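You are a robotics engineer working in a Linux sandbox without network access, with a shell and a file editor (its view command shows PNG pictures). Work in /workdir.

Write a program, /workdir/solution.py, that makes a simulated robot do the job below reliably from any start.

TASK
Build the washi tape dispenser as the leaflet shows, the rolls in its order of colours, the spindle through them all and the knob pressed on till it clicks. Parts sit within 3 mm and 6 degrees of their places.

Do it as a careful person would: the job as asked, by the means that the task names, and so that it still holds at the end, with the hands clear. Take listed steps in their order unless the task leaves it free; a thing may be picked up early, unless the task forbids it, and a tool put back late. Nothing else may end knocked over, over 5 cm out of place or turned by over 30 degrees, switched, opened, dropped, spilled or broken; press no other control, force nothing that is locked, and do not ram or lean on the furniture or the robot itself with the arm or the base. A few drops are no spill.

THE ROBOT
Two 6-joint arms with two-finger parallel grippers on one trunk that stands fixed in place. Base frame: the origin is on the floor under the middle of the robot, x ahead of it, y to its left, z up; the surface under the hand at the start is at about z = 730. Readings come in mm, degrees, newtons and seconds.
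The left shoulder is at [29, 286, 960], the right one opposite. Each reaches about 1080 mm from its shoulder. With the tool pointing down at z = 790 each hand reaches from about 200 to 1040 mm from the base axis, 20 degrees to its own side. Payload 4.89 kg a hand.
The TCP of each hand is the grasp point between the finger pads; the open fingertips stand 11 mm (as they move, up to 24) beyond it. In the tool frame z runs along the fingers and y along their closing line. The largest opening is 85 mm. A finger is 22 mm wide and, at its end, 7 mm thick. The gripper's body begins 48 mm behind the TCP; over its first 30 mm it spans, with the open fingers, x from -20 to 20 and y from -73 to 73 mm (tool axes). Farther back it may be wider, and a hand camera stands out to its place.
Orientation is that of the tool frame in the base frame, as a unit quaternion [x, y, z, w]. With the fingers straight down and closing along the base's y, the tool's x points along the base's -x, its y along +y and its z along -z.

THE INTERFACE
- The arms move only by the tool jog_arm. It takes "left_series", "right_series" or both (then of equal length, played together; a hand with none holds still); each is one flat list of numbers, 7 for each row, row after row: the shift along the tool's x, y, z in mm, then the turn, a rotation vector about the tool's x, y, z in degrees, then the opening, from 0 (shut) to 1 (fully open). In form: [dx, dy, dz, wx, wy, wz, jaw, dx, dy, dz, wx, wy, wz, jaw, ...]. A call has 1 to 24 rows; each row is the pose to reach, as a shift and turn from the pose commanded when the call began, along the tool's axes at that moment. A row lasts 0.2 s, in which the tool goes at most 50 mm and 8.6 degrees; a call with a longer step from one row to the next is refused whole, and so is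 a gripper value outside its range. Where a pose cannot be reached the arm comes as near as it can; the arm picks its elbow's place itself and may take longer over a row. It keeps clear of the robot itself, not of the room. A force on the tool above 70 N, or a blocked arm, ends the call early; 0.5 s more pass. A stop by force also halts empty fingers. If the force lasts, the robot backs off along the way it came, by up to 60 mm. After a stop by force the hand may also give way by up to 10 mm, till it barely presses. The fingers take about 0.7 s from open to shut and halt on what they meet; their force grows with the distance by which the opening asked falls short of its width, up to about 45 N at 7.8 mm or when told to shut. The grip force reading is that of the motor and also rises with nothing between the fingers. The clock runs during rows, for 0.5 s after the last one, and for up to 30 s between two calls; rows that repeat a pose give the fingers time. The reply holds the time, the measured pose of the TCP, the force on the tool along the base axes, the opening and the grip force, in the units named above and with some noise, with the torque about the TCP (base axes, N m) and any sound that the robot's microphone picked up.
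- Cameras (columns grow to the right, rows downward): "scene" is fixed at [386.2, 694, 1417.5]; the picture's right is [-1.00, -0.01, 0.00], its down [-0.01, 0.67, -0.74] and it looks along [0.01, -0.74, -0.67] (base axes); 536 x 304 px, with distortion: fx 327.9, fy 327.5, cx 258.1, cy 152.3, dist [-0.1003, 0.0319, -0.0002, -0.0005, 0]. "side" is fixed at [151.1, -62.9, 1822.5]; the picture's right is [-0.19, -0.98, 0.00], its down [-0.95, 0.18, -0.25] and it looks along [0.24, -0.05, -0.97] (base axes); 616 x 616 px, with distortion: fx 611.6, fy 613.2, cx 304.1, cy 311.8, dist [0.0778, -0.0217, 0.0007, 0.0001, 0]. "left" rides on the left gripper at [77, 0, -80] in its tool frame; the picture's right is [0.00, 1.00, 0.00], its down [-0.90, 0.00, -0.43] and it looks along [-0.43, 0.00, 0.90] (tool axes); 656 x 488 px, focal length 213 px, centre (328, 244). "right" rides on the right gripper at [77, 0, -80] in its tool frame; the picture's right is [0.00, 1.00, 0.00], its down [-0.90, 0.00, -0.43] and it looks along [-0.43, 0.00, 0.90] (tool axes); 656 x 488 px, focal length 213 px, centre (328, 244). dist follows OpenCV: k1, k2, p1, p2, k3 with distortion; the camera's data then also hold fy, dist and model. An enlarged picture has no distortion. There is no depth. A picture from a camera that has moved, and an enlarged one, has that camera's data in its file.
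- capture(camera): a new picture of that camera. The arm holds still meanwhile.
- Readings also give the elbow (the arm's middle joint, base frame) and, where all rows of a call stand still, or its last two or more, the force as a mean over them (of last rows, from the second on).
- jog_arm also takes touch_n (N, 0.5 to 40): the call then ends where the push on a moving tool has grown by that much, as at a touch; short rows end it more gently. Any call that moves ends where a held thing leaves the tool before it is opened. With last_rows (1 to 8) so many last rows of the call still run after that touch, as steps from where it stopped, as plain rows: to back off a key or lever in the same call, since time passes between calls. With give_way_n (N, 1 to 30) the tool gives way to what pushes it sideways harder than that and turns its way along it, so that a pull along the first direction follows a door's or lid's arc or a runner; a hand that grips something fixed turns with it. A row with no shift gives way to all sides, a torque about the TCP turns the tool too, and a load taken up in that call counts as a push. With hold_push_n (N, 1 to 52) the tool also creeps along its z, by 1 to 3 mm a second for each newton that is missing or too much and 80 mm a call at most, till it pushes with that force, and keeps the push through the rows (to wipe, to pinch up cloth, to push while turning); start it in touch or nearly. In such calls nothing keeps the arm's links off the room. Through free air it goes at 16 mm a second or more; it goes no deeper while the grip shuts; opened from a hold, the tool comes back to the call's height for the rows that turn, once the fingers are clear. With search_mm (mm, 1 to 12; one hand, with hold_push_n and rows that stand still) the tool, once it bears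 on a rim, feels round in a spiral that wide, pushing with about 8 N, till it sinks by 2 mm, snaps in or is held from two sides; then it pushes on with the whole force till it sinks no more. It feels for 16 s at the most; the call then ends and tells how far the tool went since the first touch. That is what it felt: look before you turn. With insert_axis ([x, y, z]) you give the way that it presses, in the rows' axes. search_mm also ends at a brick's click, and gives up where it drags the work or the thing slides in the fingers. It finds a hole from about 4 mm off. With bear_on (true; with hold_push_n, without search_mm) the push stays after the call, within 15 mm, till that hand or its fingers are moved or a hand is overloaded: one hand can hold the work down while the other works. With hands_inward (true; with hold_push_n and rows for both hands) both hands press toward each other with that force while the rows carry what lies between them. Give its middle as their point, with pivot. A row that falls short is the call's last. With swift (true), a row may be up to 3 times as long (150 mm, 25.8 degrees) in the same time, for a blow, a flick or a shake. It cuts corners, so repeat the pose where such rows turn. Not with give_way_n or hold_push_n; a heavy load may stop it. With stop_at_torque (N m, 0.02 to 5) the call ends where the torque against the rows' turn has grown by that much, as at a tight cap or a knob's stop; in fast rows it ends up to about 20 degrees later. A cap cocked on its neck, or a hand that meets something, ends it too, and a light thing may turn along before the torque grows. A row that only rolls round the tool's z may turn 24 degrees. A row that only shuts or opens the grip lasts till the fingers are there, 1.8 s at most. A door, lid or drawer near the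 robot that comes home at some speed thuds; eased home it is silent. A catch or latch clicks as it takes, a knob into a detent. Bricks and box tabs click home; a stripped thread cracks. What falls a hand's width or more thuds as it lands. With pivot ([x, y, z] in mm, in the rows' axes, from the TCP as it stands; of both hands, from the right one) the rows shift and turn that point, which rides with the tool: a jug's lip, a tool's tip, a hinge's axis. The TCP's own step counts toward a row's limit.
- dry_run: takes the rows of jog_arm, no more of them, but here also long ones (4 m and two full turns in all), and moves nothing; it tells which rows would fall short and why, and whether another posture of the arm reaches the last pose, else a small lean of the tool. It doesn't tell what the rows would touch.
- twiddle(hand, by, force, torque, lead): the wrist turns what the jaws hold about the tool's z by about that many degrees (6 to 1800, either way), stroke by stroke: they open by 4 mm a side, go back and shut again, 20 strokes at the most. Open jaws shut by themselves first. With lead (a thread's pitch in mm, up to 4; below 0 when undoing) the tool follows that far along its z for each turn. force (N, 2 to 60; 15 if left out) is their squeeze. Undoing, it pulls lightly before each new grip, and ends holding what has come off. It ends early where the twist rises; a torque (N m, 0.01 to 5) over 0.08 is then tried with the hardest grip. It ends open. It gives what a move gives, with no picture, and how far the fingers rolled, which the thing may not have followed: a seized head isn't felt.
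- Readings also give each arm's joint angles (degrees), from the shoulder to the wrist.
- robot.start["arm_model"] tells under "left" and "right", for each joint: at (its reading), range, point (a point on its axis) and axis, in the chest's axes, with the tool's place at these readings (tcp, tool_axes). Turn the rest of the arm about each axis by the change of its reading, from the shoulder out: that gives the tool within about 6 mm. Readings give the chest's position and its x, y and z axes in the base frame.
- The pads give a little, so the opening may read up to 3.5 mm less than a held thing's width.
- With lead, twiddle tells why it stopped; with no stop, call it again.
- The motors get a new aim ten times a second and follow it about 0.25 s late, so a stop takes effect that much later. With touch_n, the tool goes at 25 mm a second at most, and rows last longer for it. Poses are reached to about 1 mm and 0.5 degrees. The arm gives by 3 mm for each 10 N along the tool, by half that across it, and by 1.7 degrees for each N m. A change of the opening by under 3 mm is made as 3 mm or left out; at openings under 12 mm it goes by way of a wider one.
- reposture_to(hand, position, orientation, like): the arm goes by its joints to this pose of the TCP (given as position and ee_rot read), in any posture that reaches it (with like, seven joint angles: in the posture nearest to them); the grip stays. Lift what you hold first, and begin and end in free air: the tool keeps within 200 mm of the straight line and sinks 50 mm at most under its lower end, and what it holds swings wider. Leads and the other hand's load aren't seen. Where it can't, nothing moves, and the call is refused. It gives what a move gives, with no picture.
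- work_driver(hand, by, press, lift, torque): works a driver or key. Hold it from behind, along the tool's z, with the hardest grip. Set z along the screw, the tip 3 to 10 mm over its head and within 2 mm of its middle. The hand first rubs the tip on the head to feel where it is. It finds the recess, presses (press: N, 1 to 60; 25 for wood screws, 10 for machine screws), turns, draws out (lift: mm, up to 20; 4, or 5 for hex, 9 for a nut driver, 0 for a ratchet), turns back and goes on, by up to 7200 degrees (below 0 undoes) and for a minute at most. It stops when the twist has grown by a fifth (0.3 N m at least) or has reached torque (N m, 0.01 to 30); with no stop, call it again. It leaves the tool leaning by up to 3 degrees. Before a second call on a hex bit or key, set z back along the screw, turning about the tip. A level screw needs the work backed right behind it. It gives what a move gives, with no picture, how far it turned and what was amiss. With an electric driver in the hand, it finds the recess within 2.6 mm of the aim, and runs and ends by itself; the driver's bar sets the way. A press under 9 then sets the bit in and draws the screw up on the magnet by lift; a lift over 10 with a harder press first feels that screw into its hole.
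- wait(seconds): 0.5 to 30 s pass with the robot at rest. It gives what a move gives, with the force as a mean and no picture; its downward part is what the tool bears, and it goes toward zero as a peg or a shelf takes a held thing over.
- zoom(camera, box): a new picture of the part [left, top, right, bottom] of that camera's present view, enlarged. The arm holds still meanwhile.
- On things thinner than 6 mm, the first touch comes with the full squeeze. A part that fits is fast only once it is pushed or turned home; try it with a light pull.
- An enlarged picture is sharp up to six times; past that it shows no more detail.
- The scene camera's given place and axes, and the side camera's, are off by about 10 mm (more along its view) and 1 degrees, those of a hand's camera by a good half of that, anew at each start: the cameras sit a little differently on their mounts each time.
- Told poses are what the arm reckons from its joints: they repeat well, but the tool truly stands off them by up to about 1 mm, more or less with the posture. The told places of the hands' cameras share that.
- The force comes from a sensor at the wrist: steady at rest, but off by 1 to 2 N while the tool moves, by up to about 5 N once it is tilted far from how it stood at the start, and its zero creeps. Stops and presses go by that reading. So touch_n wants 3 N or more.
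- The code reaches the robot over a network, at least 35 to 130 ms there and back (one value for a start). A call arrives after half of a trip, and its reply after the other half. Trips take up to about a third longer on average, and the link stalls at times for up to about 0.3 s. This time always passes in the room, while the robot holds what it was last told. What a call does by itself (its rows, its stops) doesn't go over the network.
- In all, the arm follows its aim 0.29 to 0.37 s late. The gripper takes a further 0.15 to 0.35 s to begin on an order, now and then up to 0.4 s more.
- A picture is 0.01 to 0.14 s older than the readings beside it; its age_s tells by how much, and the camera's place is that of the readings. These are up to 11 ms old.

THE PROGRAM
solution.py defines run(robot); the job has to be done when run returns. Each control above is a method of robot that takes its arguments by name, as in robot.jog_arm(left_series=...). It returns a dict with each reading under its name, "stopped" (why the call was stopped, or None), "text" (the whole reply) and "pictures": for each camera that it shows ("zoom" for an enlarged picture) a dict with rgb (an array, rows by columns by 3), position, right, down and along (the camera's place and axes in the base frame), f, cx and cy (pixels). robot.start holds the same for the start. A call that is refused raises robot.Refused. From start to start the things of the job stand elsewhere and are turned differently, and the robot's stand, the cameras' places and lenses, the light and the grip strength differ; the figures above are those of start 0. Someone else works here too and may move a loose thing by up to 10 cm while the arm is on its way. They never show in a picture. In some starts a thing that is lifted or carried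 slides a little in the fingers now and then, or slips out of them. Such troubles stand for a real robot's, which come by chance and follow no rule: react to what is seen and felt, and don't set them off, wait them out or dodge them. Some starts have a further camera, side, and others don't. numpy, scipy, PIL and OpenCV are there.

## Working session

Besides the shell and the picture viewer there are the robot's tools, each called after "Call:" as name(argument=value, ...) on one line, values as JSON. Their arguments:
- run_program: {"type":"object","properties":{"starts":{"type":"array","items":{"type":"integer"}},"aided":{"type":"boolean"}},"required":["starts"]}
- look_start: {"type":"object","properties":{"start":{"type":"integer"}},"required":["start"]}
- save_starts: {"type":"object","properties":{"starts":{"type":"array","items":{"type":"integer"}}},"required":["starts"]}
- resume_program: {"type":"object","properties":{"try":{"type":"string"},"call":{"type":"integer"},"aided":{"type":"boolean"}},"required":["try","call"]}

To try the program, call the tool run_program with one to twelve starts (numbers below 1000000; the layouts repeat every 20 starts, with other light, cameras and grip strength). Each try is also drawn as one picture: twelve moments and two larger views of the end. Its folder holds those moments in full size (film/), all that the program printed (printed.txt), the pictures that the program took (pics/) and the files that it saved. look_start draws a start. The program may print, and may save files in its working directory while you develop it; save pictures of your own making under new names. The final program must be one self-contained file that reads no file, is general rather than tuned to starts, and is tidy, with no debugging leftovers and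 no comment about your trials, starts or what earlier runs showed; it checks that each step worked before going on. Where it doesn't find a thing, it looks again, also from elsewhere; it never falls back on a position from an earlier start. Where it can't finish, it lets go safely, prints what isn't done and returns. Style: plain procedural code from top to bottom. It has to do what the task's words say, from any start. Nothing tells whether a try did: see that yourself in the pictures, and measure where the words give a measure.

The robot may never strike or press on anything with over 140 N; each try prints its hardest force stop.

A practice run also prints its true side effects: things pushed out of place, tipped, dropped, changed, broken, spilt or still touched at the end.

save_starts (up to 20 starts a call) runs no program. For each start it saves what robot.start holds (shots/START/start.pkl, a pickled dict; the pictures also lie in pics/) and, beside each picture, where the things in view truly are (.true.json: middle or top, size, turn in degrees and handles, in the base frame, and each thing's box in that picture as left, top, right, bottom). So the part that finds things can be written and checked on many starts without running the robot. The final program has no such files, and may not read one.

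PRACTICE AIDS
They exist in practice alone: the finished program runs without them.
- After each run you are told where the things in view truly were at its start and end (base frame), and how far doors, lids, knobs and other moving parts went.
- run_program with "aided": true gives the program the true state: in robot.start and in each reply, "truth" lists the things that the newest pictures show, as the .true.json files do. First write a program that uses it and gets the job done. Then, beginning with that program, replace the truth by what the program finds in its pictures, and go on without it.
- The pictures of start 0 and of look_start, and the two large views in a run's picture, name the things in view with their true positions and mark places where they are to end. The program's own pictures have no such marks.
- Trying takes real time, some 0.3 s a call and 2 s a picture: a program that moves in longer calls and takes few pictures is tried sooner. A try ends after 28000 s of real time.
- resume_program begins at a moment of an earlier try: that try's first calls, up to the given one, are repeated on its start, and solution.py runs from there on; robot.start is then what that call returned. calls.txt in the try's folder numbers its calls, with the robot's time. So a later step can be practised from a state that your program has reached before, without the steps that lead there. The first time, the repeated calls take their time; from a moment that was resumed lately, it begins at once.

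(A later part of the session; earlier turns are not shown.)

Call:
run_program(starts=[105,106,107,108,109,110,111,112,113,114,115,116])

```text
start 105: the program ran to its end; ended at 771 s after 535 calls; force stops 0; side effects: none; picture: runs/050_start105/film.png
truly, at the start (base frame, mm): white cheek middle [420.0, 250.0, 766.0], turned 0.0 degrees; white cheek middle [340.0, 250.0, 766.0], turned 0.0 degrees; pink washi roll middle [557.0, -110.0, 745.0], turned -179.0 degrees; orange washi roll middle [450.0, -223.0, 745.0], turned -78.0 degrees; yellow washi roll middle [281.0, -379.0, 743.0], turned 11.0 degrees; green washi roll middle [489.0, -326.0, 745.0], turned 109.0 degrees; teal washi roll middle [418.0, -111.0, 745.0], turned -72.0 degrees; blue washi roll middle [569.0, -312.0, 745.0], turned 178.0 degrees; purple washi roll middle [330.0, -277.0, 745.0], turned -8.0 degrees; wooden spindle middle [545.0, 34.0, 756.0], turned -86.0 degrees; gold front bar middle [522.0, 355.0, 744.0], turned 168.0 degrees; wooden back rail middle [359.0, 422.0, 744.0], turned -5.0 degrees; red end knob middle [311.0, 122.0, 746.0], turned 180.0 degrees; blue ribbon reel middle [645.0, -465.0, 739.0], turned -90.0 degrees; dispenser leaflet middle [753.0, 11.0, 863.0], turned -98.0 degrees; red ribbon reel middle [550.0, -470.0, 739.0], turned -90.0 degrees
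truly, at the end (base frame, mm): white cheek middle [415.0, 106.0, 774.0], turned 90.0 degrees; white cheek middle [415.0, -46.0, 774.0], turned 90.0 degrees; pink washi roll middle [415.0, 88.0, 779.0], turned 180.0 degrees; orange washi roll middle [415.0, 68.0, 779.0], turned 0.0 degrees; yellow washi roll middle [415.0, 50.0, 779.0], turned 0.0 degrees; green washi roll middle [415.0, 30.0, 779.0], turned 180.0 degrees; teal washi roll middle [415.0, 11.0, 779.0], turned 180.0 degrees; blue washi roll middle [415.0, -9.0, 779.0], turned 180.0 degrees; purple washi roll middle [415.0, -28.0, 779.0], turned 0.0 degrees; wooden spindle middle [415.0, 26.0, 779.0], turned 0.0 degrees; gold front bar middle [382.0, 31.0, 792.0], turned -90.0 degrees; wooden back rail middle [448.0, 29.0, 792.0], turned -90.0 degrees; red end knob middle [415.0, 118.0, 779.0], turned 180.0 degrees; shut purple tin middle [550.0, 530.0, 740.0], turned -78.0 degrees; red ribbon reel middle [550.0, -470.0, 739.0], turned -90.0 degrees; shut orange tin middle [608.0, 592.0, 740.0], turned -110.0 degrees
161 s: the fingers did not get hold of the pink
The dispenser is built.

start 106: the program ran to its end; ended at 799 s after 509 calls; force stops 0; side effects: none; picture: runs/050_start106/film.png
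truly, at the start (base frame, mm): white cheek middle [720.0, 250.0, 766.0], turned 0.0 degrees; white cheek middle [640.0, 250.0, 766.0], turned 0.0 degrees; pink washi roll middle [885.0, -282.0, 745.0], turned 0.0 degrees; orange washi roll middle [587.0, 125.0, 745.0], turned -170.0 degrees; yellow washi roll middle [799.0, -113.0, 745.0], turned -104.0 degrees; green washi roll middle [617.0, -65.0, 745.0], turned -174.0 degrees; teal washi roll middle [588.0, -375.0, 744.0], turned 152.0 degrees; blue washi roll middle [755.0, -339.0, 745.0], turned -32.0 degrees; purple washi roll middle [666.0, -352.0, 745.0], turned 101.0 degrees; wooden spindle middle [845.0, 34.0, 756.0], turned -85.0 degrees; gold front bar middle [805.0, 275.0, 751.0], turned -90.0 degrees; wooden back rail middle [770.0, 421.0, 744.0], turned 13.0 degrees; red end knob middle [600.0, 55.0, 746.0], turned -128.0 degrees; dispenser base middle [715.0, 30.0, 752.0], turned -90.0 degrees; green project board middle [735.0, 30.0, 738.0], turned -90.0 degrees
truly, at the end (base frame, mm): white cheek middle [715.0, -47.0, 774.0], turned 90.0 degrees; white cheek middle [714.0, 106.0, 774.0], turned 90.0 degrees; pink washi roll middle [714.0, 88.0, 779.0], turned -180.0 degrees; orange washi roll middle [714.0, 68.0, 779.0], turned -180.0 degrees; yellow washi roll middle [714.0, 49.0, 779.0], turned -180.0 degrees; green washi roll middle [714.0, 30.0, 779.0], turned -180.0 degrees; teal washi roll middle [714.0, 11.0, 779.0], turned -180.0 degrees; blue washi roll middle [714.0, -9.0, 779.0], turned 0.0 degrees; purple washi roll middle [714.0, -28.0, 779.0], turned -180.0 degrees; wooden spindle middle [714.0, 26.0, 779.0], turned 0.0 degrees; gold front bar middle [681.0, 30.0, 792.0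], turned -90.0 degrees; wooden back rail middle [747.0, 30.0, 792.0], turned 90.0 degrees; red end knob middle [714.0, 118.0, 779.0], turned 0.0 degrees; shut purple tin middle [850.0, 530.0, 740.0], turned -78.0 degrees; red ribbon reel middle [850.0, -470.0, 739.0], turned -90.0 degrees; shut orange tin middle [908.0, 592.0, 740.0], turned -110.0 degrees
The dispenser is built.

start 107: the program ran to its end; ended at 760 s after 500 calls; force stops 0; side effects: none; picture: runs/050_start107/film.png
truly, at the start (base frame, mm): white cheek middle [720.0, 250.0, 766.0], turned 0.0 degrees; white cheek middle [640.0, 250.0, 766.0], turned 0.0 degrees; pink washi roll middle [803.0, -170.0, 745.0], turned -112.0 degrees; orange washi roll middle [717.0, -351.0, 745.0], turned 3.0 degrees; yellow washi roll middle [573.0, -361.0, 743.0], turned -46.0 degrees; green washi roll middle [901.0, -236.0, 744.0], turned -71.0 degrees; teal washi roll middle [606.0, -280.0, 745.0], turned -111.0 degrees; blue washi roll middle [832.0, -320.0, 745.0], turned -168.0 degrees; purple washi roll middle [609.0, -181.0, 745.0], turned 88.0 degrees; wooden spindle middle [845.0, 34.0, 756.0], turned -82.0 degrees; gold front bar middle [603.0, 265.0, 744.0], turned -87.0 degrees; wooden back rail middle [888.0, 360.0, 746.0], turned 33.0 degrees; red end knob middle [588.0, 388.0, 746.0], turned -70.0 degrees; dispenser base middle [715.0, 30.0, 752.0], turned -90.0 degrees; green project board middle [735.0, 30.0, 738.0], turned -90.0 degrees
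truly, at the end (base frame, mm): white cheek middle [716.0, 106.0, 774.0], turned 90.0 degrees; white cheek middle [716.0, -46.0, 774.0], turned 90.0 degrees; pink washi roll middle [716.0, 88.0, 779.0], turned -180.0 degrees; orange washi roll middle [716.0, 69.0, 779.0], turned 0.0 degrees; yellow washi roll middle [716.0, 50.0, 779.0], turned 0.0 degrees; green washi roll middle [716.0, 30.0, 779.0], turned -180.0 degrees; teal washi roll middle [716.0, 11.0, 779.0], turned -180.0 degrees; blue washi roll middle [716.0, -8.0, 779.0], turned -180.0 degrees; purple washi roll middle [716.0, -28.0, 779.0], turned 0.0 degrees; wooden spindle middle [716.0, 27.0, 779.0], turned 0.0 degrees; gold front bar middle [683.0, 30.0, 792.0], turned -90.0 degrees; wooden back rail middle [748.0, 31.0, 792.0], turned 90.0 degrees; red end knob middle [715.0, 119.0, 779.0], turned 0.0 degrees; shut purple tin middle [850.0, 530.0, 740.0], turned -78.0 degrees; red ribbon reel middle [850.0, -470.0, 739.0], turned -90.0 degrees; shut orange tin middle [908.0, 592.0, 740.0], turned -110.0 degrees
The dispenser is built.

start 108: the program ran to its end; ended at 775 s after 515 calls; force stops 0; side effects: none; picture: runs/050_start108/film.png
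truly, at the start (base frame, mm): white cheek middle [370.0, 50.0, 766.0], turned 0.0 degrees; white cheek middle [290.0, 50.0, 766.0], turned 0.0 degrees; pink washi roll middle [300.0, -306.0, 745.0], turned 98.0 degrees; orange washi roll middle [476.0, -546.0, 745.0], turned -131.0 degrees; yellow washi roll middle [314.0, -568.0, 745.0], turned -80.0 degrees; green washi roll middle [462.0, -372.0, 745.0], turned -179.0 degrees; teal washi roll middle [388.0, -512.0, 745.0], turned -146.0 degrees; blue washi roll middle [383.0, -359.0, 745.0], turned -114.0 degrees; purple washi roll middle [211.0, -425.0, 742.0], turned 18.0 degrees; wooden spindle middle [495.0, -166.0, 756.0], turned -88.0 degrees; gold front bar middle [455.0, 215.0, 744.0], turned 164.0 degrees; wooden back rail middle [505.0, 75.0, 751.0], turned -90.0 degrees; red end knob middle [334.0, 147.0, 746.0], turned 91.0 degrees; red ribbon reel middle [500.0, -670.0, 739.0], turned -90.0 degrees; blue ribbon reel middle [595.0, -665.0, 739.0], turned -90.0 degrees; white ribbon reel middle [552.0, -732.0, 739.0], turned -90.0 degrees
truly, at the end (base frame, mm): white cheek middle [365.0, -94.0, 774.0], turned 90.0 degrees; white cheek middle [365.0, -247.0, 774.0], turned 90.0 degrees; pink washi roll middle [365.0, -113.0, 779.0], turned 0.0 degrees; orange washi roll middle [365.0, -132.0, 779.0], turned -180.0 degrees; yellow washi roll middle [365.0, -151.0, 779.0], turned 0.0 degrees; green washi roll middle [365.0, -170.0, 779.0], turned -180.0 degrees; teal washi roll middle [365.0, -190.0, 779.0], turned -180.0 degrees; blue washi roll middle [365.0, -210.0, 779.0], turned -180.0 degrees; purple washi roll middle [365.0, -229.0, 779.0], turned 0.0 degrees; wooden spindle middle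 [365.0, -174.0, 779.0], turned 180.0 degrees; gold front bar middle [332.0, -171.0, 792.0], turned 90.0 degrees; wooden back rail middle [398.0, -172.0, 792.0], turned 90.0 degrees; red end knob middle [365.0, -82.0, 779.0], turned 180.0 degrees; shut purple tin middle [500.0, 330.0, 740.0], turned -78.0 degrees; red ribbon reel middle [500.0, -670.0, 739.0], turned -90.0 degrees; shut orange tin middle [558.0, 392.0, 740.0], turned -110.0 degrees
The dispenser is built.

start 109: the program ran to its end; ended at 725 s after 508 calls; force stops 0; side effects: none; picture: runs/050_start109/film.png
truly, at the start (base frame, mm): white cheek middle [370.0, 200.0, 766.0], turned 0.0 degrees; white cheek middle [290.0, 200.0, 766.0], turned 0.0 degrees; pink washi roll middle [340.0, -266.0, 745.0], turned -122.0 degrees; orange washi roll middle [456.0, -181.0, 745.0], turned -78.0 degrees; yellow washi roll middle [231.0, -249.0, 745.0], turned 94.0 degrees; green washi roll middle [300.0, -381.0, 745.0], turned 161.0 degrees; teal washi roll middle [241.0, -142.0, 745.0], turned -60.0 degrees; blue washi roll middle [430.0, -258.0, 745.0], turned 68.0 degrees; purple washi roll middle [397.0, -368.0, 745.0], turned 113.0 degrees; wooden spindle middle [495.0, -16.0, 756.0], turned -84.0 degrees; gold front bar middle [287.0, 302.0, 744.0], turned 175.0 degrees; wooden back rail middle [505.0, 225.0, 751.0], turned -90.0 degrees; red end knob middle [274.0, 110.0, 746.0], turned -124.0 degrees; dispenser leaflet middle [678.0, -34.0, 863.0], turned -93.0 degrees; blue ribbon reel middle [595.0, -515.0, 739.0], turned -90.0 degrees; dispenser base middle [365.0, -20.0, 752.0], turned -90.0 degrees
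truly, at the end (base frame, mm): white cheek middle [365.0, -96.0, 774.0], turned 90.0 degrees; white cheek middle [365.0, 56.0, 774.0], turned 90.0 degrees; pink washi roll middle [365.0, 38.0, 779.0], turned -180.0 degrees; orange washi roll middle [365.0, 18.0, 779.0], turned -180.0 degrees; yellow washi roll middle [365.0, 0.0, 779.0], turned 0.0 degrees; green washi roll middle [365.0, -20.0, 779.0], turned -180.0 degrees; teal washi roll middle [365.0, -40.0, 779.0], turned -180.0 degrees; blue washi roll middle [365.0, -59.0, 779.0], turned 0.0 degrees; purple washi roll middle [365.0, -78.0, 779.0], turned -180.0 degrees; wooden spindle middle [365.0, -24.0, 779.0], turned -180.0 degrees; gold front bar middle [332.0, -21.0, 792.0], turned 90.0 degrees; wooden back rail middle [399.0, -21.0, 792.0], turned -90.0 degrees; red end knob middle [365.0, 68.0, 779.0], turned -180.0 degrees; shut purple tin middle [500.0, 480.0, 740.0], turned -78.0 degrees; red ribbon reel middle [500.0, -520.0, 739.0], turned -90.0 degrees; shut orange tin middle [558.0, 542.0, 740.0], turned -110.0 degrees
The dispenser is built.

start 110: the program ran to its end; ended at 788 s after 497 calls; force stops 0; side effects: none; picture: runs/050_start110/film.png
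truly, at the start (base frame, mm): white cheek middle [370.0, 250.0, 766.0], turned 0.0 degrees; white cheek middle [290.0, 250.0, 766.0], turned 0.0 degrees; pink washi roll middle [219.0, -230.0, 744.0], turned 98.0 degrees; orange washi roll middle [509.0, -311.0, 745.0], turned 81.0 degrees; yellow washi roll middle [239.0, -360.0, 745.0], turned 58.0 degrees; green washi roll middle [370.0, -320.0, 745.0], turned -17.0 degrees; teal washi roll middle [522.0, -113.0, 745.0], turned -24.0 degrees; blue washi roll middle [459.0, -157.0, 745.0], turned -94.0 degrees; purple washi roll middle [366.0, -240.0, 745.0], turned 77.0 degrees; wooden spindle middle [495.0, 34.0, 756.0], turned -85.0 degrees; gold front bar middle [455.0, 275.0, 751.0], turned -90.0 degrees; wooden back rail middle [334.0, 417.0, 744.0], turned 63.0 degrees; red end knob middle [450.0, 414.0, 746.0], turned 18.0 degrees; dispenser leaflet middle [700.0, 54.0, 863.0], turned -83.0 degrees; shut green tin middle [607.0, 525.0, 740.0], turned -85.0 degrees; shut purple tin middle [500.0, 530.0, 740.0], turned -78.0 degrees
truly, at the end (base frame, mm): white cheek middle [365.0, 106.0, 774.0], turned 90.0 degrees; white cheek middle [364.0, -46.0, 774.0], turned 90.0 degrees; pink washi roll middle [365.0, 88.0, 779.0], turned 0.0 degrees; orange washi roll middle [365.0, 69.0, 779.0], turned 0.0 degrees; yellow washi roll middle [365.0, 50.0, 779.0], turned 0.0 degrees; green washi roll middle [365.0, 30.0, 779.0], turned 0.0 degrees; teal washi roll middle [365.0, 10.0, 779.0], turned 0.0 degrees; blue washi roll middle [365.0, -8.0, 779.0], turned -180.0 degrees; purple washi roll middle [365.0, -28.0, 779.0], turned 0.0 degrees; wooden spindle middle [365.0, 26.0, 779.0], turned 1.0 degrees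; gold front bar middle [332.0, 30.0, 792.0], turned -90.0 degrees; wooden back rail middle [397.0, 30.0, 792.0], turned -90.0 degrees; red end knob middle [365.0, 118.0, 779.0], turned 0.0 degrees; shut purple tin middle [500.0, 530.0, 740.0], turned -78.0 degrees; red ribbon reel middle [500.0, -470.0, 739.0], turned -90.0 degrees; shut orange tin middle [558.0, 592.0, 740.0], turned -110.0 degrees
The dispenser is built.

start 111: the program ran to its end; ended at 845 s after 552 calls; force stops 0; side effects: none; picture: runs/050_start111/film.png
truly, at the start (base frame, mm): white cheek middle [470.0, 150.0, 766.0], turned 0.0 degrees; white cheek middle [390.0, 150.0, 766.0], turned 0.0 degrees; pink washi roll middle [530.0, -286.0, 745.0], turned 51.0 degrees; orange washi roll middle [350.0, -483.0, 742.0], turned 27.0 degrees; yellow washi roll middle [345.0, -221.0, 745.0], turned 119.0 degrees; green washi roll middle [321.0, -395.0, 744.0], turned 159.0 degrees; teal washi roll middle [500.0, -469.0, 745.0], turned 57.0 degrees; blue washi roll middle [624.0, -395.0, 745.0], turned -70.0 degrees; purple washi roll middle [314.0, -131.0, 743.0], turned -25.0 degrees; wooden spindle middle [595.0, -66.0, 756.0], turned -82.0 degrees; gold front bar middle [319.0, 111.0, 743.0], turned -68.0 degrees; wooden back rail middle [530.0, 309.0, 744.0], turned -36.0 degrees; red end knob middle [507.0, 171.0, 746.0], turned 9.0 degrees; dispenser base middle [465.0, -70.0, 752.0], turned -90.0 degrees; green project board middle [485.0, -70.0, 738.0], turned -90.0 degrees; red ribbon reel middle [600.0, -570.0, 739.0], turned -90.0 degrees
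truly, at the end (base frame, mm): white cheek middle [465.0, -148.0, 774.0], turned 90.0 degrees; white cheek middle [465.0, 4.0, 774.0], turned -90.0 degrees; pink washi roll middle [465.0, -14.0, 779.0], turned 0.0 degrees; orange washi roll middle [465.0, -33.0, 779.0], turned -180.0 degrees; yellow washi roll middle [465.0, -53.0, 779.0], turned 0.0 degrees; green washi roll middle [465.0, -72.0, 779.0], turned -180.0 degrees; teal washi roll middle [465.0, -92.0, 779.0], turned 0.0 degrees; blue washi roll middle [466.0, -111.0, 779.0], turned 0.0 degrees; purple washi roll middle [466.0, -131.0, 779.0], turned 0.0 degrees; wooden spindle middle [465.0, -75.0, 779.0], turned -180.0 degrees; gold front bar middle [432.0, -73.0, 792.0], turned -90.0 degrees; wooden back rail middle [498.0, -72.0, 792.0], turned -90.0 degrees; red end knob middle [465.0, 17.0, 779.0], turned 0.0 degrees; shut purple tin middle [600.0, 430.0, 740.0], turned -78.0 degrees; red ribbon reel middle [600.0, -570.0, 739.0], turned -90.0 degrees; shut orange tin middle [658.0, 492.0, 740.0], turned -110.0 degrees
106 s: the left cheek slipped out of the fingers
126 s: the fingers did not get hold of the left cheek
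The dispenser is built.

start 112: the program ran to its end; ended at 743 s after 503 calls; force stops 0; side effects: none; picture: runs/050_start112/film.png
truly, at the start (base frame, mm): white cheek middle [470.0, 50.0, 766.0], turned 0.0 degrees; white cheek middle [390.0, 50.0, 766.0], turned 0.0 degrees; pink washi roll middle [488.0, -316.0, 745.0], turned -38.0 degrees; orange washi roll middle [373.0, -123.0, 745.0], turned -117.0 degrees; yellow washi roll middle [315.0, -364.0, 743.0], turned -26.0 degrees; green washi roll middle [368.0, -575.0, 744.0], turned -177.0 degrees; teal washi roll middle [384.0, -447.0, 745.0], turned 30.0 degrees; blue washi roll middle [618.0, -391.0, 745.0], turned 134.0 degrees; purple washi roll middle [335.0, -282.0, 745.0], turned 119.0 degrees; wooden spindle middle [595.0, -166.0, 756.0], turned -84.0 degrees; gold front bar middle [342.0, 202.0, 744.0], turned -88.0 degrees; wooden back rail middle [494.0, 239.0, 743.0], turned 108.0 degrees; red end knob middle [395.0, 160.0, 746.0], turned 29.0 degrees; dispenser base middle [465.0, -170.0, 752.0], turned -90.0 degrees; shut purple tin middle [600.0, 330.0, 740.0], turned -78.0 degrees; dispenser leaflet middle [771.0, -163.0, 863.0], turned -91.0 degrees
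truly, at the end (base frame, mm): white cheek middle [466.0, -94.0, 774.0], turned 90.0 degrees; white cheek middle [465.0, -246.0, 774.0], turned 90.0 degrees; pink washi roll middle [466.0, -112.0, 779.0], turned 0.0 degrees; orange washi roll middle [465.0, -132.0, 779.0], turned 180.0 degrees; yellow washi roll middle [465.0, -151.0, 779.0], turned 0.0 degrees; green washi roll middle [465.0, -170.0, 779.0], turned 0.0 degrees; teal washi roll middle [465.0, -190.0, 779.0], turned 0.0 degrees; blue washi roll middle [465.0, -209.0, 779.0], turned 180.0 degrees; purple washi roll middle [465.0, -228.0, 779.0], turned 0.0 degrees; wooden spindle middle [465.0, -174.0, 779.0], turned 180.0 degrees; gold front bar middle [433.0, -170.0, 792.0], turned -90.0 degrees; wooden back rail middle [498.0, -171.0, 792.0], turned -90.0 degrees; red end knob middle [466.0, -81.0, 779.0], turned 180.0 degrees; shut purple tin middle [600.0, 330.0, 740.0], turned -78.0 degrees; red ribbon reel middle [600.0, -670.0, 739.0], turned -90.0 degrees; shut orange tin middle [658.0, 392.0, 740.0], turned -110.0 degrees
The dispenser is built.

start 113: the program ran to its end; ended at 756 s after 503 calls; force stops 0; side effects: none; picture: runs/050_start113/film.png
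truly, at the start (base frame, mm): white cheek middle [720.0, 150.0, 766.0], turned 0.0 degrees; white cheek middle [640.0, 150.0, 766.0], turned 0.0 degrees; pink washi roll middle [813.0, -360.0, 745.0], turned 78.0 degrees; orange washi roll middle [733.0, -358.0, 745.0], turned 115.0 degrees; yellow washi roll middle [623.0, -128.0, 745.0], turned 155.0 degrees; green washi roll middle [812.0, -453.0, 745.0], turned -151.0 degrees; teal washi roll middle [657.0, -244.0, 745.0], turned 63.0 degrees; blue washi roll middle [722.0, -426.0, 745.0], turned -1.0 degrees; purple washi roll middle [874.0, -374.0, 745.0], turned -93.0 degrees; wooden spindle middle [845.0, -66.0, 756.0], turned -84.0 degrees; gold front bar middle [805.0, 175.0, 751.0], turned -90.0 degrees; wooden back rail middle [873.0, 243.0, 750.0], turned 63.0 degrees; red end knob middle [635.0, 342.0, 743.0], turned 175.0 degrees; dispenser base middle [715.0, -70.0, 752.0], turned -90.0 degrees; green project board middle [735.0, -70.0, 738.0], turned -90.0 degrees
truly, at the end (base frame, mm): white cheek middle [716.0, -146.0, 774.0], turned 90.0 degrees; white cheek middle [714.0, 7.0, 774.0], turned 90.0 degrees; pink washi roll middle [715.0, -11.0, 779.0], turned 0.0 degrees; orange washi roll middle [715.0, -30.0, 779.0], turned -180.0 degrees; yellow washi roll middle [715.0, -50.0, 779.0], turned -180.0 degrees; green washi roll middle [715.0, -70.0, 779.0], turned -180.0 degrees; teal washi roll middle [715.0, -89.0, 779.0], turned 0.0 degrees; blue washi roll middle [715.0, -108.0, 779.0], turned 0.0 degrees; purple washi roll middle [715.0, -127.0, 779.0], turned -180.0 degrees; wooden spindle middle [715.0, -73.0, 779.0], turned -179.0 degrees; gold front bar middle [682.0, -69.0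, 792.0], turned -90.0 degrees; wooden back rail middle [748.0, -69.0, 792.0], turned 91.0 degrees; red end knob middle [714.0, 19.0, 779.0], turned -179.0 degrees; shut purple tin middle [850.0, 430.0, 740.0], turned -78.0 degrees; red ribbon reel middle [850.0, -570.0, 739.0], turned -90.0 degrees; shut orange tin middle [908.0, 492.0, 740.0], turned -110.0 degrees
The dispenser is built.

start 114: the program ran to its end; ended at 760 s after 493 calls; force stops 0; side effects: none; picture: runs/050_start114/film.png
truly, at the start (base frame, mm): white cheek middle [470.0, 150.0, 766.0], turned 0.0 degrees; white cheek middle [390.0, 150.0, 766.0], turned 0.0 degrees; pink washi roll middle [459.0, -477.0, 744.0], turned 45.0 degrees; orange washi roll middle [383.0, -450.0, 745.0], turned 162.0 degrees; yellow washi roll middle [374.0, -186.0, 745.0], turned -13.0 degrees; green washi roll middle [609.0, -312.0, 745.0], turned -95.0 degrees; teal washi roll middle [574.0, -452.0, 745.0], turned 100.0 degrees; blue washi roll middle [314.0, -281.0, 743.0], turned 179.0 degrees; purple washi roll middle [483.0, -234.0, 745.0], turned -150.0 degrees; wooden spindle middle [595.0, -66.0, 756.0], turned -86.0 degrees; gold front bar middle [555.0, 175.0, 751.0], turned -90.0 degrees; wooden back rail middle [617.0, 278.0, 748.0], turned 73.0 degrees; red end knob middle [374.0, 279.0, 746.0], turned 69.0 degrees; dispenser leaflet middle [818.0, -46.0, 863.0], turned -100.0 degrees; dispenser base middle [465.0, -70.0, 752.0], turned -90.0 degrees; blue ribbon reel middle [695.0, -565.0, 739.0], turned -90.0 degrees
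truly, at the end (base frame, mm): white cheek middle [464.0, 6.0, 774.0], turned 90.0 degrees; white cheek middle [465.0, -146.0, 774.0], turned 90.0 degrees; pink washi roll middle [465.0, -12.0, 779.0], turned -180.0 degrees; orange washi roll middle [465.0, -31.0, 779.0], turned -180.0 degrees; yellow washi roll middle [465.0, -51.0, 779.0], turned 0.0 degrees; green washi roll middle [465.0, -70.0, 779.0], turned -180.0 degrees; teal washi roll middle [465.0, -90.0, 779.0], turned -180.0 degrees; blue washi roll middle [465.0, -109.0, 779.0], turned -180.0 degrees; purple washi roll middle [465.0, -128.0, 779.0], turned -180.0 degrees; wooden spindle middle [465.0, -74.0, 779.0], turned -180.0 degrees; gold front bar middle [431.0, -70.0, 792.0], turned -90.0 degrees; wooden back rail middle [498.0, -70.0, 792.0], turned -90.0 degrees; red end knob middle [464.0, 18.0, 779.0], turned -180.0 degrees; shut purple tin middle [600.0, 430.0, 740.0], turned -78.0 degrees; red ribbon reel middle [600.0, -570.0, 739.0], turned -90.0 degrees; shut orange tin middle [658.0, 492.0, 740.0], turned -110.0 degrees
The dispenser is built.

start 115: the program ran to its end; ended at 770 s after 512 calls; force stops 0; side effects: none; picture: runs/050_start115/film.png
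truly, at the start (base frame, mm): white cheek middle [370.0, 100.0, 766.0], turned 0.0 degrees; white cheek middle [290.0, 100.0, 766.0], turned 0.0 degrees; pink washi roll middle [391.0, -459.0, 745.0], turned 179.0 degrees; orange washi roll middle [468.0, -269.0, 745.0], turned 138.0 degrees; yellow washi roll middle [261.0, -470.0, 745.0], turned 144.0 degrees; green washi roll middle [476.0, -390.0, 745.0], turned 104.0 degrees; teal washi roll middle [253.0, -197.0, 745.0], turned 29.0 degrees; blue washi roll middle [306.0, -369.0, 745.0], turned -176.0 degrees; purple washi roll middle [441.0, -526.0, 744.0], turned -56.0 degrees; wooden spindle middle [495.0, -116.0, 756.0], turned -85.0 degrees; gold front bar middle [455.0, 125.0, 751.0], turned -90.0 degrees; wooden back rail middle [505.0, 125.0, 751.0], turned -90.0 degrees; red end knob middle [450.0, 279.0, 746.0], turned 100.0 degrees; dispenser leaflet middle [691.0, -120.0, 863.0], turned -91.0 degrees; shut green tin middle [607.0, 375.0, 740.0], turned -85.0 degrees; shut purple tin middle [500.0, 380.0, 740.0], turned -78.0 degrees
truly, at the end (base frame, mm): white cheek middle [364.0, -44.0, 774.0], turned 90.0 degrees; white cheek middle [365.0, -196.0, 774.0], turned 90.0 degrees; pink washi roll middle [365.0, -62.0, 779.0], turned -180.0 degrees; orange washi roll middle [365.0, -81.0, 779.0], turned 0.0 degrees; yellow washi roll middle [365.0, -101.0, 779.0], turned -180.0 degrees; green washi roll middle [365.0, -120.0, 779.0], turned 180.0 degrees; teal washi roll middle [365.0, -139.0, 779.0], turned 0.0 degrees; blue washi roll middle [365.0, -158.0, 779.0], turned -180.0 degrees; purple washi roll middle [365.0, -178.0, 779.0], turned 0.0 degrees; wooden spindle middle [364.0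, -122.0, 779.0], turned 0.0 degrees; gold front bar middle [331.0, -121.0, 792.0], turned -90.0 degrees; wooden back rail middle [397.0, -121.0, 792.0], turned 90.0 degrees; red end knob middle [364.0, -30.0, 779.0], turned 0.0 degrees; shut purple tin middle [500.0, 380.0, 740.0], turned -78.0 degrees; red ribbon reel middle [500.0, -620.0, 739.0], turned -90.0 degrees; shut orange tin middle [558.0, 442.0, 740.0], turned -110.0 degrees
The dispenser is built.

start 116: the program ran to its end; ended at 818 s after 522 calls; force stops 0; side effects: none; picture: runs/050_start116/film.png
truly, at the start (base frame, mm): white cheek middle [420.0, 50.0, 766.0], turned 0.0 degrees; white cheek middle [340.0, 50.0, 766.0], turned 0.0 degrees; pink washi roll middle [589.0, -457.0, 745.0], turned 171.0 degrees; orange washi roll middle [472.0, -330.0, 745.0], turned 111.0 degrees; yellow washi roll middle [547.0, -569.0, 745.0], turned -35.0 degrees; green washi roll middle [539.0, -313.0, 745.0], turned 8.0 degrees; teal washi roll middle [290.0, -118.0, 745.0], turned 27.0 degrees; blue washi roll middle [351.0, -353.0, 745.0], turned 77.0 degrees; purple washi roll middle [284.0, -445.0, 745.0], turned -18.0 degrees; wooden spindle middle [545.0, -166.0, 756.0], turned -86.0 degrees; gold front bar middle [505.0, 75.0, 751.0], turned -90.0 degrees; wooden back rail middle [614.0, 142.0, 738.0], turned 88.0 degrees; red end knob middle [438.0, 158.0, 746.0], turned -115.0 degrees; dispenser base middle [415.0, -170.0, 752.0], turned -90.0 degrees; green project board middle [435.0, -170.0, 738.0], turned -90.0 degrees; dispenser leaflet middle [764.0, -181.0, 863.0], turned -85.0 degrees
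truly, at the end (base frame, mm): white cheek middle [415.0, -94.0, 774.0], turned 90.0 degrees; white cheek middle [415.0, -246.0, 774.0], turned 90.0 degrees; pink washi roll middle [415.0, -112.0, 779.0], turned -180.0 degrees; orange washi roll middle [415.0, -131.0, 779.0], turned 0.0 degrees; yellow washi roll middle [415.0, -151.0, 779.0], turned 0.0 degrees; green washi roll middle [415.0, -170.0, 779.0], turned 0.0 degrees; teal washi roll middle [415.0, -189.0, 779.0], turned -180.0 degrees; blue washi roll middle [415.0, -208.0, 779.0], turned 0.0 degrees; purple washi roll middle [415.0, -228.0, 779.0], turned 0.0 degrees; wooden spindle middle [415.0, -173.0, 779.0], turned -180.0 degrees; gold front bar middle [382.0, -170.0, 792.0], turned -90.0 degrees; wooden back rail middle [448.0, -169.0, 792.0], turned 90.0 degrees; red end knob middle [415.0, -81.0, 779.0], turned 0.0 degrees; shut purple tin middle [550.0, 330.0, 740.0], turned -78.0 degrees; red ribbon reel middle [550.0, -670.0, 739.0], turned -90.0 degrees; shut orange tin middle [608.0, 392.0, 740.0], turned -110.0 degrees
The dispenser is built.
```

```bash
cd /workdir && cmp solution.py dev/final_050.py && echo same; ls runs/050_start111 runs/050_start111/film; cat runs/050_start111/printed.txt
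```

```text
same
runs/050_start111:
calls.txt
film
film.png
pics
printed.txt
solution.py

runs/050_start111/film:
00_0s.png
01_28s.png
02_89s.png
03_115s.png
04_146s.png
05_207s.png
06_263s.png
07_374s.png
08_466s.png
09_578s.png
10_795s.png
11_845s.png
106 s: the left cheek slipped out of the fingers
126 s: the fingers did not get hold of the left cheek
The dispenser is built.
```

View /workdir/runs/050_start111/film.png

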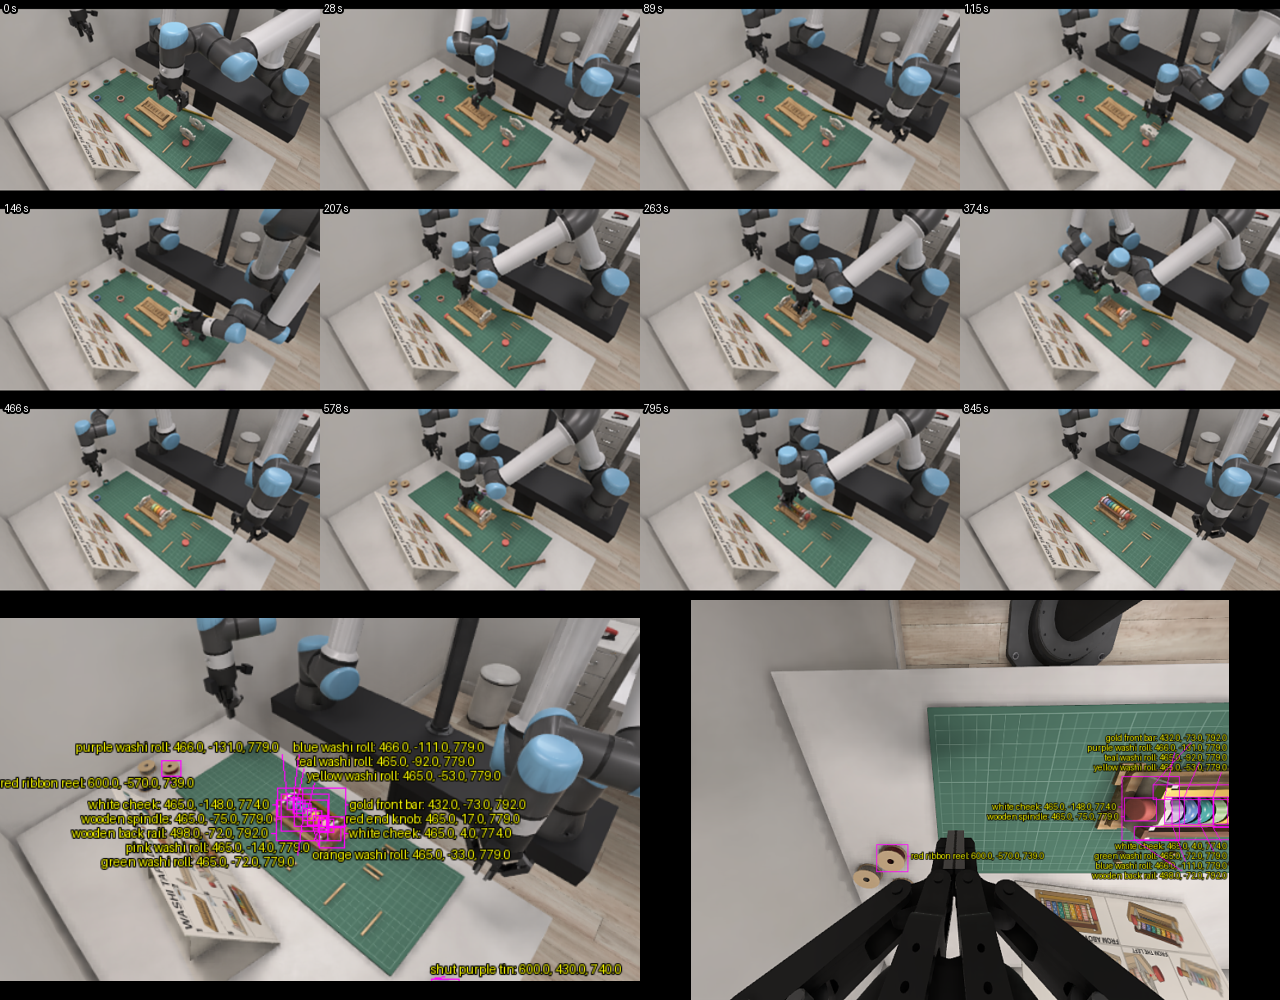

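```bash
cd /workdir && cat > /tmp/seats.py <<'E'
import numpy as np
# end positions as reported by run 050: cheeks(2), rolls(7), spindle, bar, rail, knob
R={
105:((415,30),[(415,106),(415,-46),(415,88),(415,68),(415,50),(415,30),(415,11),(415,-9),(415,-28),(415,26),(382,31),(448,29),(415,118)]),
106:((715,30),[(714,106),(715,-47),(714,88),(714,68),(714,49),(714,30),(714,11),(714,-9),(714,-28),(714,26),(681,30),(747,30),(714,118)]),
107:((715,30),[(716,106),(716,-46),(716,88),(716,69),(716,50),(716,30),(716,11),(716,-8),(716,-28),(716,27),(683,30),(748,31),(715,119)]),
108:((365,-170),[(365,-94),(365,-247),(365,-113),(365,-132),(365,-151),(365,-170),(365,-190),(365,-210),(365,-229),(365,-174),(332,-171),(398,-172),(365,-82)]),
109:((365,-20),[(365,56),(365,-96),(365,38),(365,18),(365,0),(365,-20),(365,-40),(365,-59),(365,-78),(365,-24),(332,-21),(399,-21),(365,68)]),
110:((365,30),[(365,106),(364,-46),(365,88),(365,69),(365,50),(365,30),(365,10),(365,-8),(365,-28),(365,26),(332,30),(397,30),(365,118)]),
111:((465,-70),[(465,4),(465,-148),(465,-14),(465,-33),(465,-53),(465,-72),(465,-92),(466,-111),(466,-131),(465,-75),(432,-73),(498,-72),(465,17)]),
112:((465,-170),[(466,-94),(465,-246),(466,-112),(465,-132),(465,-151),(465,-170),(465,-190),(465,-209),(465,-228),(465,-174),(433,-170),(498,-171),(466,-81)]),
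113:((715,-70),[(714,7),(716,-146),(715,-11),(715,-30),(715,-50),(715,-70),(715,-89),(715,-108),(715,-127),(715,-73),(682,-69),(748,-69),(714,19)]),
114:((465,-70),[(464,6),(465,-146),(465,-12),(465,-31),(465,-51),(465,-70),(465,-90),(465,-109),(465,-128),(465,-74),(431,-70),(498,-70),(464,18)]),
115:((365,-120),[(364,-44),(365,-196),(365,-62),(365,-81),(365,-101),(365,-120),(365,-139),(365,-158),(365,-178),(364,-122),(331,-121),(397,-121),(364,-30)]),
116:((415,-170),[(415,-94),(415,-246),(415,-112),(415,-131),(415,-151),(415,-170),(415,-189),(415,-208),(415,-228),(415,-173),(382,-170),(448,-169),(415,-81)])}
names='cheekL cheekR pink orange yellow green teal blue purple spindle bar rail knob'.split()
seat=np.array([(0,76.5),(0,-76.5)]+[(0,y) for y in np.linspace(58,-58,7)]+[(0,-4),(-33,0),(33,0),(0,88)])
for s,(B,P) in R.items():
    P=np.array(P,float); c=P[:2].mean(0)
    e=np.linalg.norm(P-c-seat,axis=1); n=np.linalg.norm(P-B-seat,axis=1)
    print(s,'cheek centre - base at start',c-B,'| worst vs cheeks %.1f %s'%(e.max(),names[e.argmax()]),'| worst vs base at start %.1f %s'%(n.max(),names[n.argmax()]),'| knob-spindle',P[12,1]-P[9,1])
E
python3 /tmp/seats.py; ls runs/050_start111/pics | tail -8; cat dev/mont.py | head -30
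```

```text
105 cheek centre - base at start [0. 0.] | worst vs cheeks 1.0 bar | worst vs base at start 1.0 bar | knob-spindle 92.0
106 cheek centre - base at start [-0.5 -0.5] | worst vs cheeks 1.0 teal | worst vs base at start 1.2 orange | knob-spindle 92.0
107 cheek centre - base at start [1. 0.] | worst vs cheeks 1.4 rail | worst vs base at start 1.4 spindle | knob-spindle 92.0
108 cheek centre - base at start [ 0.  -0.5] | worst vs cheeks 1.5 rail | worst vs base at start 2.0 rail | knob-spindle 92.0
109 cheek centre - base at start [0. 0.] | worst vs cheeks 1.4 rail | worst vs base at start 1.4 rail | knob-spindle 92.0
110 cheek centre - base at start [-0.5  0. ] | worst vs cheeks 0.8 teal | worst vs base at start 1.1 cheekR | knob-spindle 92.0
111 cheek centre - base at start [ 0. -2.] | worst vs cheeks 1.4 purple | worst vs base at start 3.2 purple | knob-spindle 92.0
112 cheek centre - base at start [0.5 0. ] | worst vs cheeks 1.1 rail | worst vs base at start 1.4 knob | knob-spindle 93.0
113 cheek centre - base at start [0.  0.5] | worst vs cheeks 1.1 knob | worst vs base at start 1.4 knob | knob-spindle 92.0
114 cheek centre - base at start [-0.5  0. ] | worst vs cheeks 0.8 teal | worst vs base at start 1.1 cheekL | knob-spindle 92.0
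115 cheek centre - base at start [-0.5  0. ] | worst vs cheeks 2.1 spindle | worst vs base at start 2.2 spindle | knob-spindle 92.0
116 cheek centre - base at start [0. 0.] | worst vs cheeks 1.0 spindle | worst vs base at start 1.0 spindle | knob-spindle 92.0
578_zoom.json
578_zoom.png
586_zoom.json
586_zoom.png
596_zoom.json
596_zoom.png
599_zoom.json
599_zoom.png
import sys,cv2,numpy as np,os
d=sys.argv[1]; cols=int(sys.argv[2]); sc=float(os.environ.get('SC',1))
T=[]
for n in sys.argv[3:]:
    im=cv2.imread(os.path.join(d,n if n.endswith('.png') else n+'.png'))
    t=np.zeros((488,656,3),'u1'); s=min(488/im.shape[0],656/im.shape[1]); im=cv2.resize(im,None,fx=s,fy=s,interpolation=cv2.INTER_AREA) if s!=1 else im
    t[:im.shape[0],:im.shape[1]]=im[:488,:656]
    if sc!=1: t=cv2.resize(t,None,fx=sc,fy=sc,interpolation=cv2.INTER_AREA)
    cv2.putText(t,os.path.basename(n),(3,18),0,.55,(0,0,255),2); T.append(t)
while len(T)%cols: T.append(T[0]*0)
cv2.imwrite('/tmp/a.png',np.vstack([np.hstack(T[i:i+cols]) for i in range(0,len(T),cols)]))
```

```bash
cd /workdir && for s in 105 106 107 108 109 110 111 112 113 114 115 116; do echo -n "$s: "; grep -i -o -E "[a-z ]*(click|thud|crack)[a-z ]*" runs/050_start$s/calls.txt | sort | uniq -c | tr '\n' ';'; echo; done; sed -n 1,5p runs/050_start111/calls.txt | cut -c1-300; tail -5 runs/050_start111/calls.txt | cut -c1-300
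```

```text
105: 
106: 
107: 
108: 
109: 
110: 
111: 
112: 
113: 
114: 
115: 
116: 
1 1.1 s jog_arm
2 2.1 s jog_arm
3 4.1 s jog_arm
4 6.5 s jog_arm
5 6.6 s capture
548 839.4 s dry_run
549 840.9 s jog_arm
550 841.0 s zoom
551 841.3 s dry_run
552 845.4 s jog_arm
```

```bash
cd /workdir && L=""; for s in 105 106 107 108 109 110 111 112 113 114 115 116; do f=$(ls runs/050_start$s/pics/*.png | sort | tail -1); cp $f /tmp/e$s.png; L="$L e$s"; done; SC=0.62 python3 dev/mont.py /tmp 4 $L; cp /tmp/a.png /tmp/ends.png
python3 - <<'E'
import cv2,numpy as np
a=cv2.imread('/workdir/runs/050_start111/film/02_89s.png'); b=cv2.imread('/workdir/runs/050_start111/film/11_845s.png'); print(a.shape,b.shape)
E
grep -n "^def " solution.py | wc -l; grep -n -i "click" solution.py | head
```

```text
(400, 640, 3) (400, 640, 3)
152
374:    heard.update(sound for sound in ('snap', 'click') if sound in reading['text'])
1638:    """Presses the knob on between both hands, in steps and evenly from both sides, until it clicks."""
```

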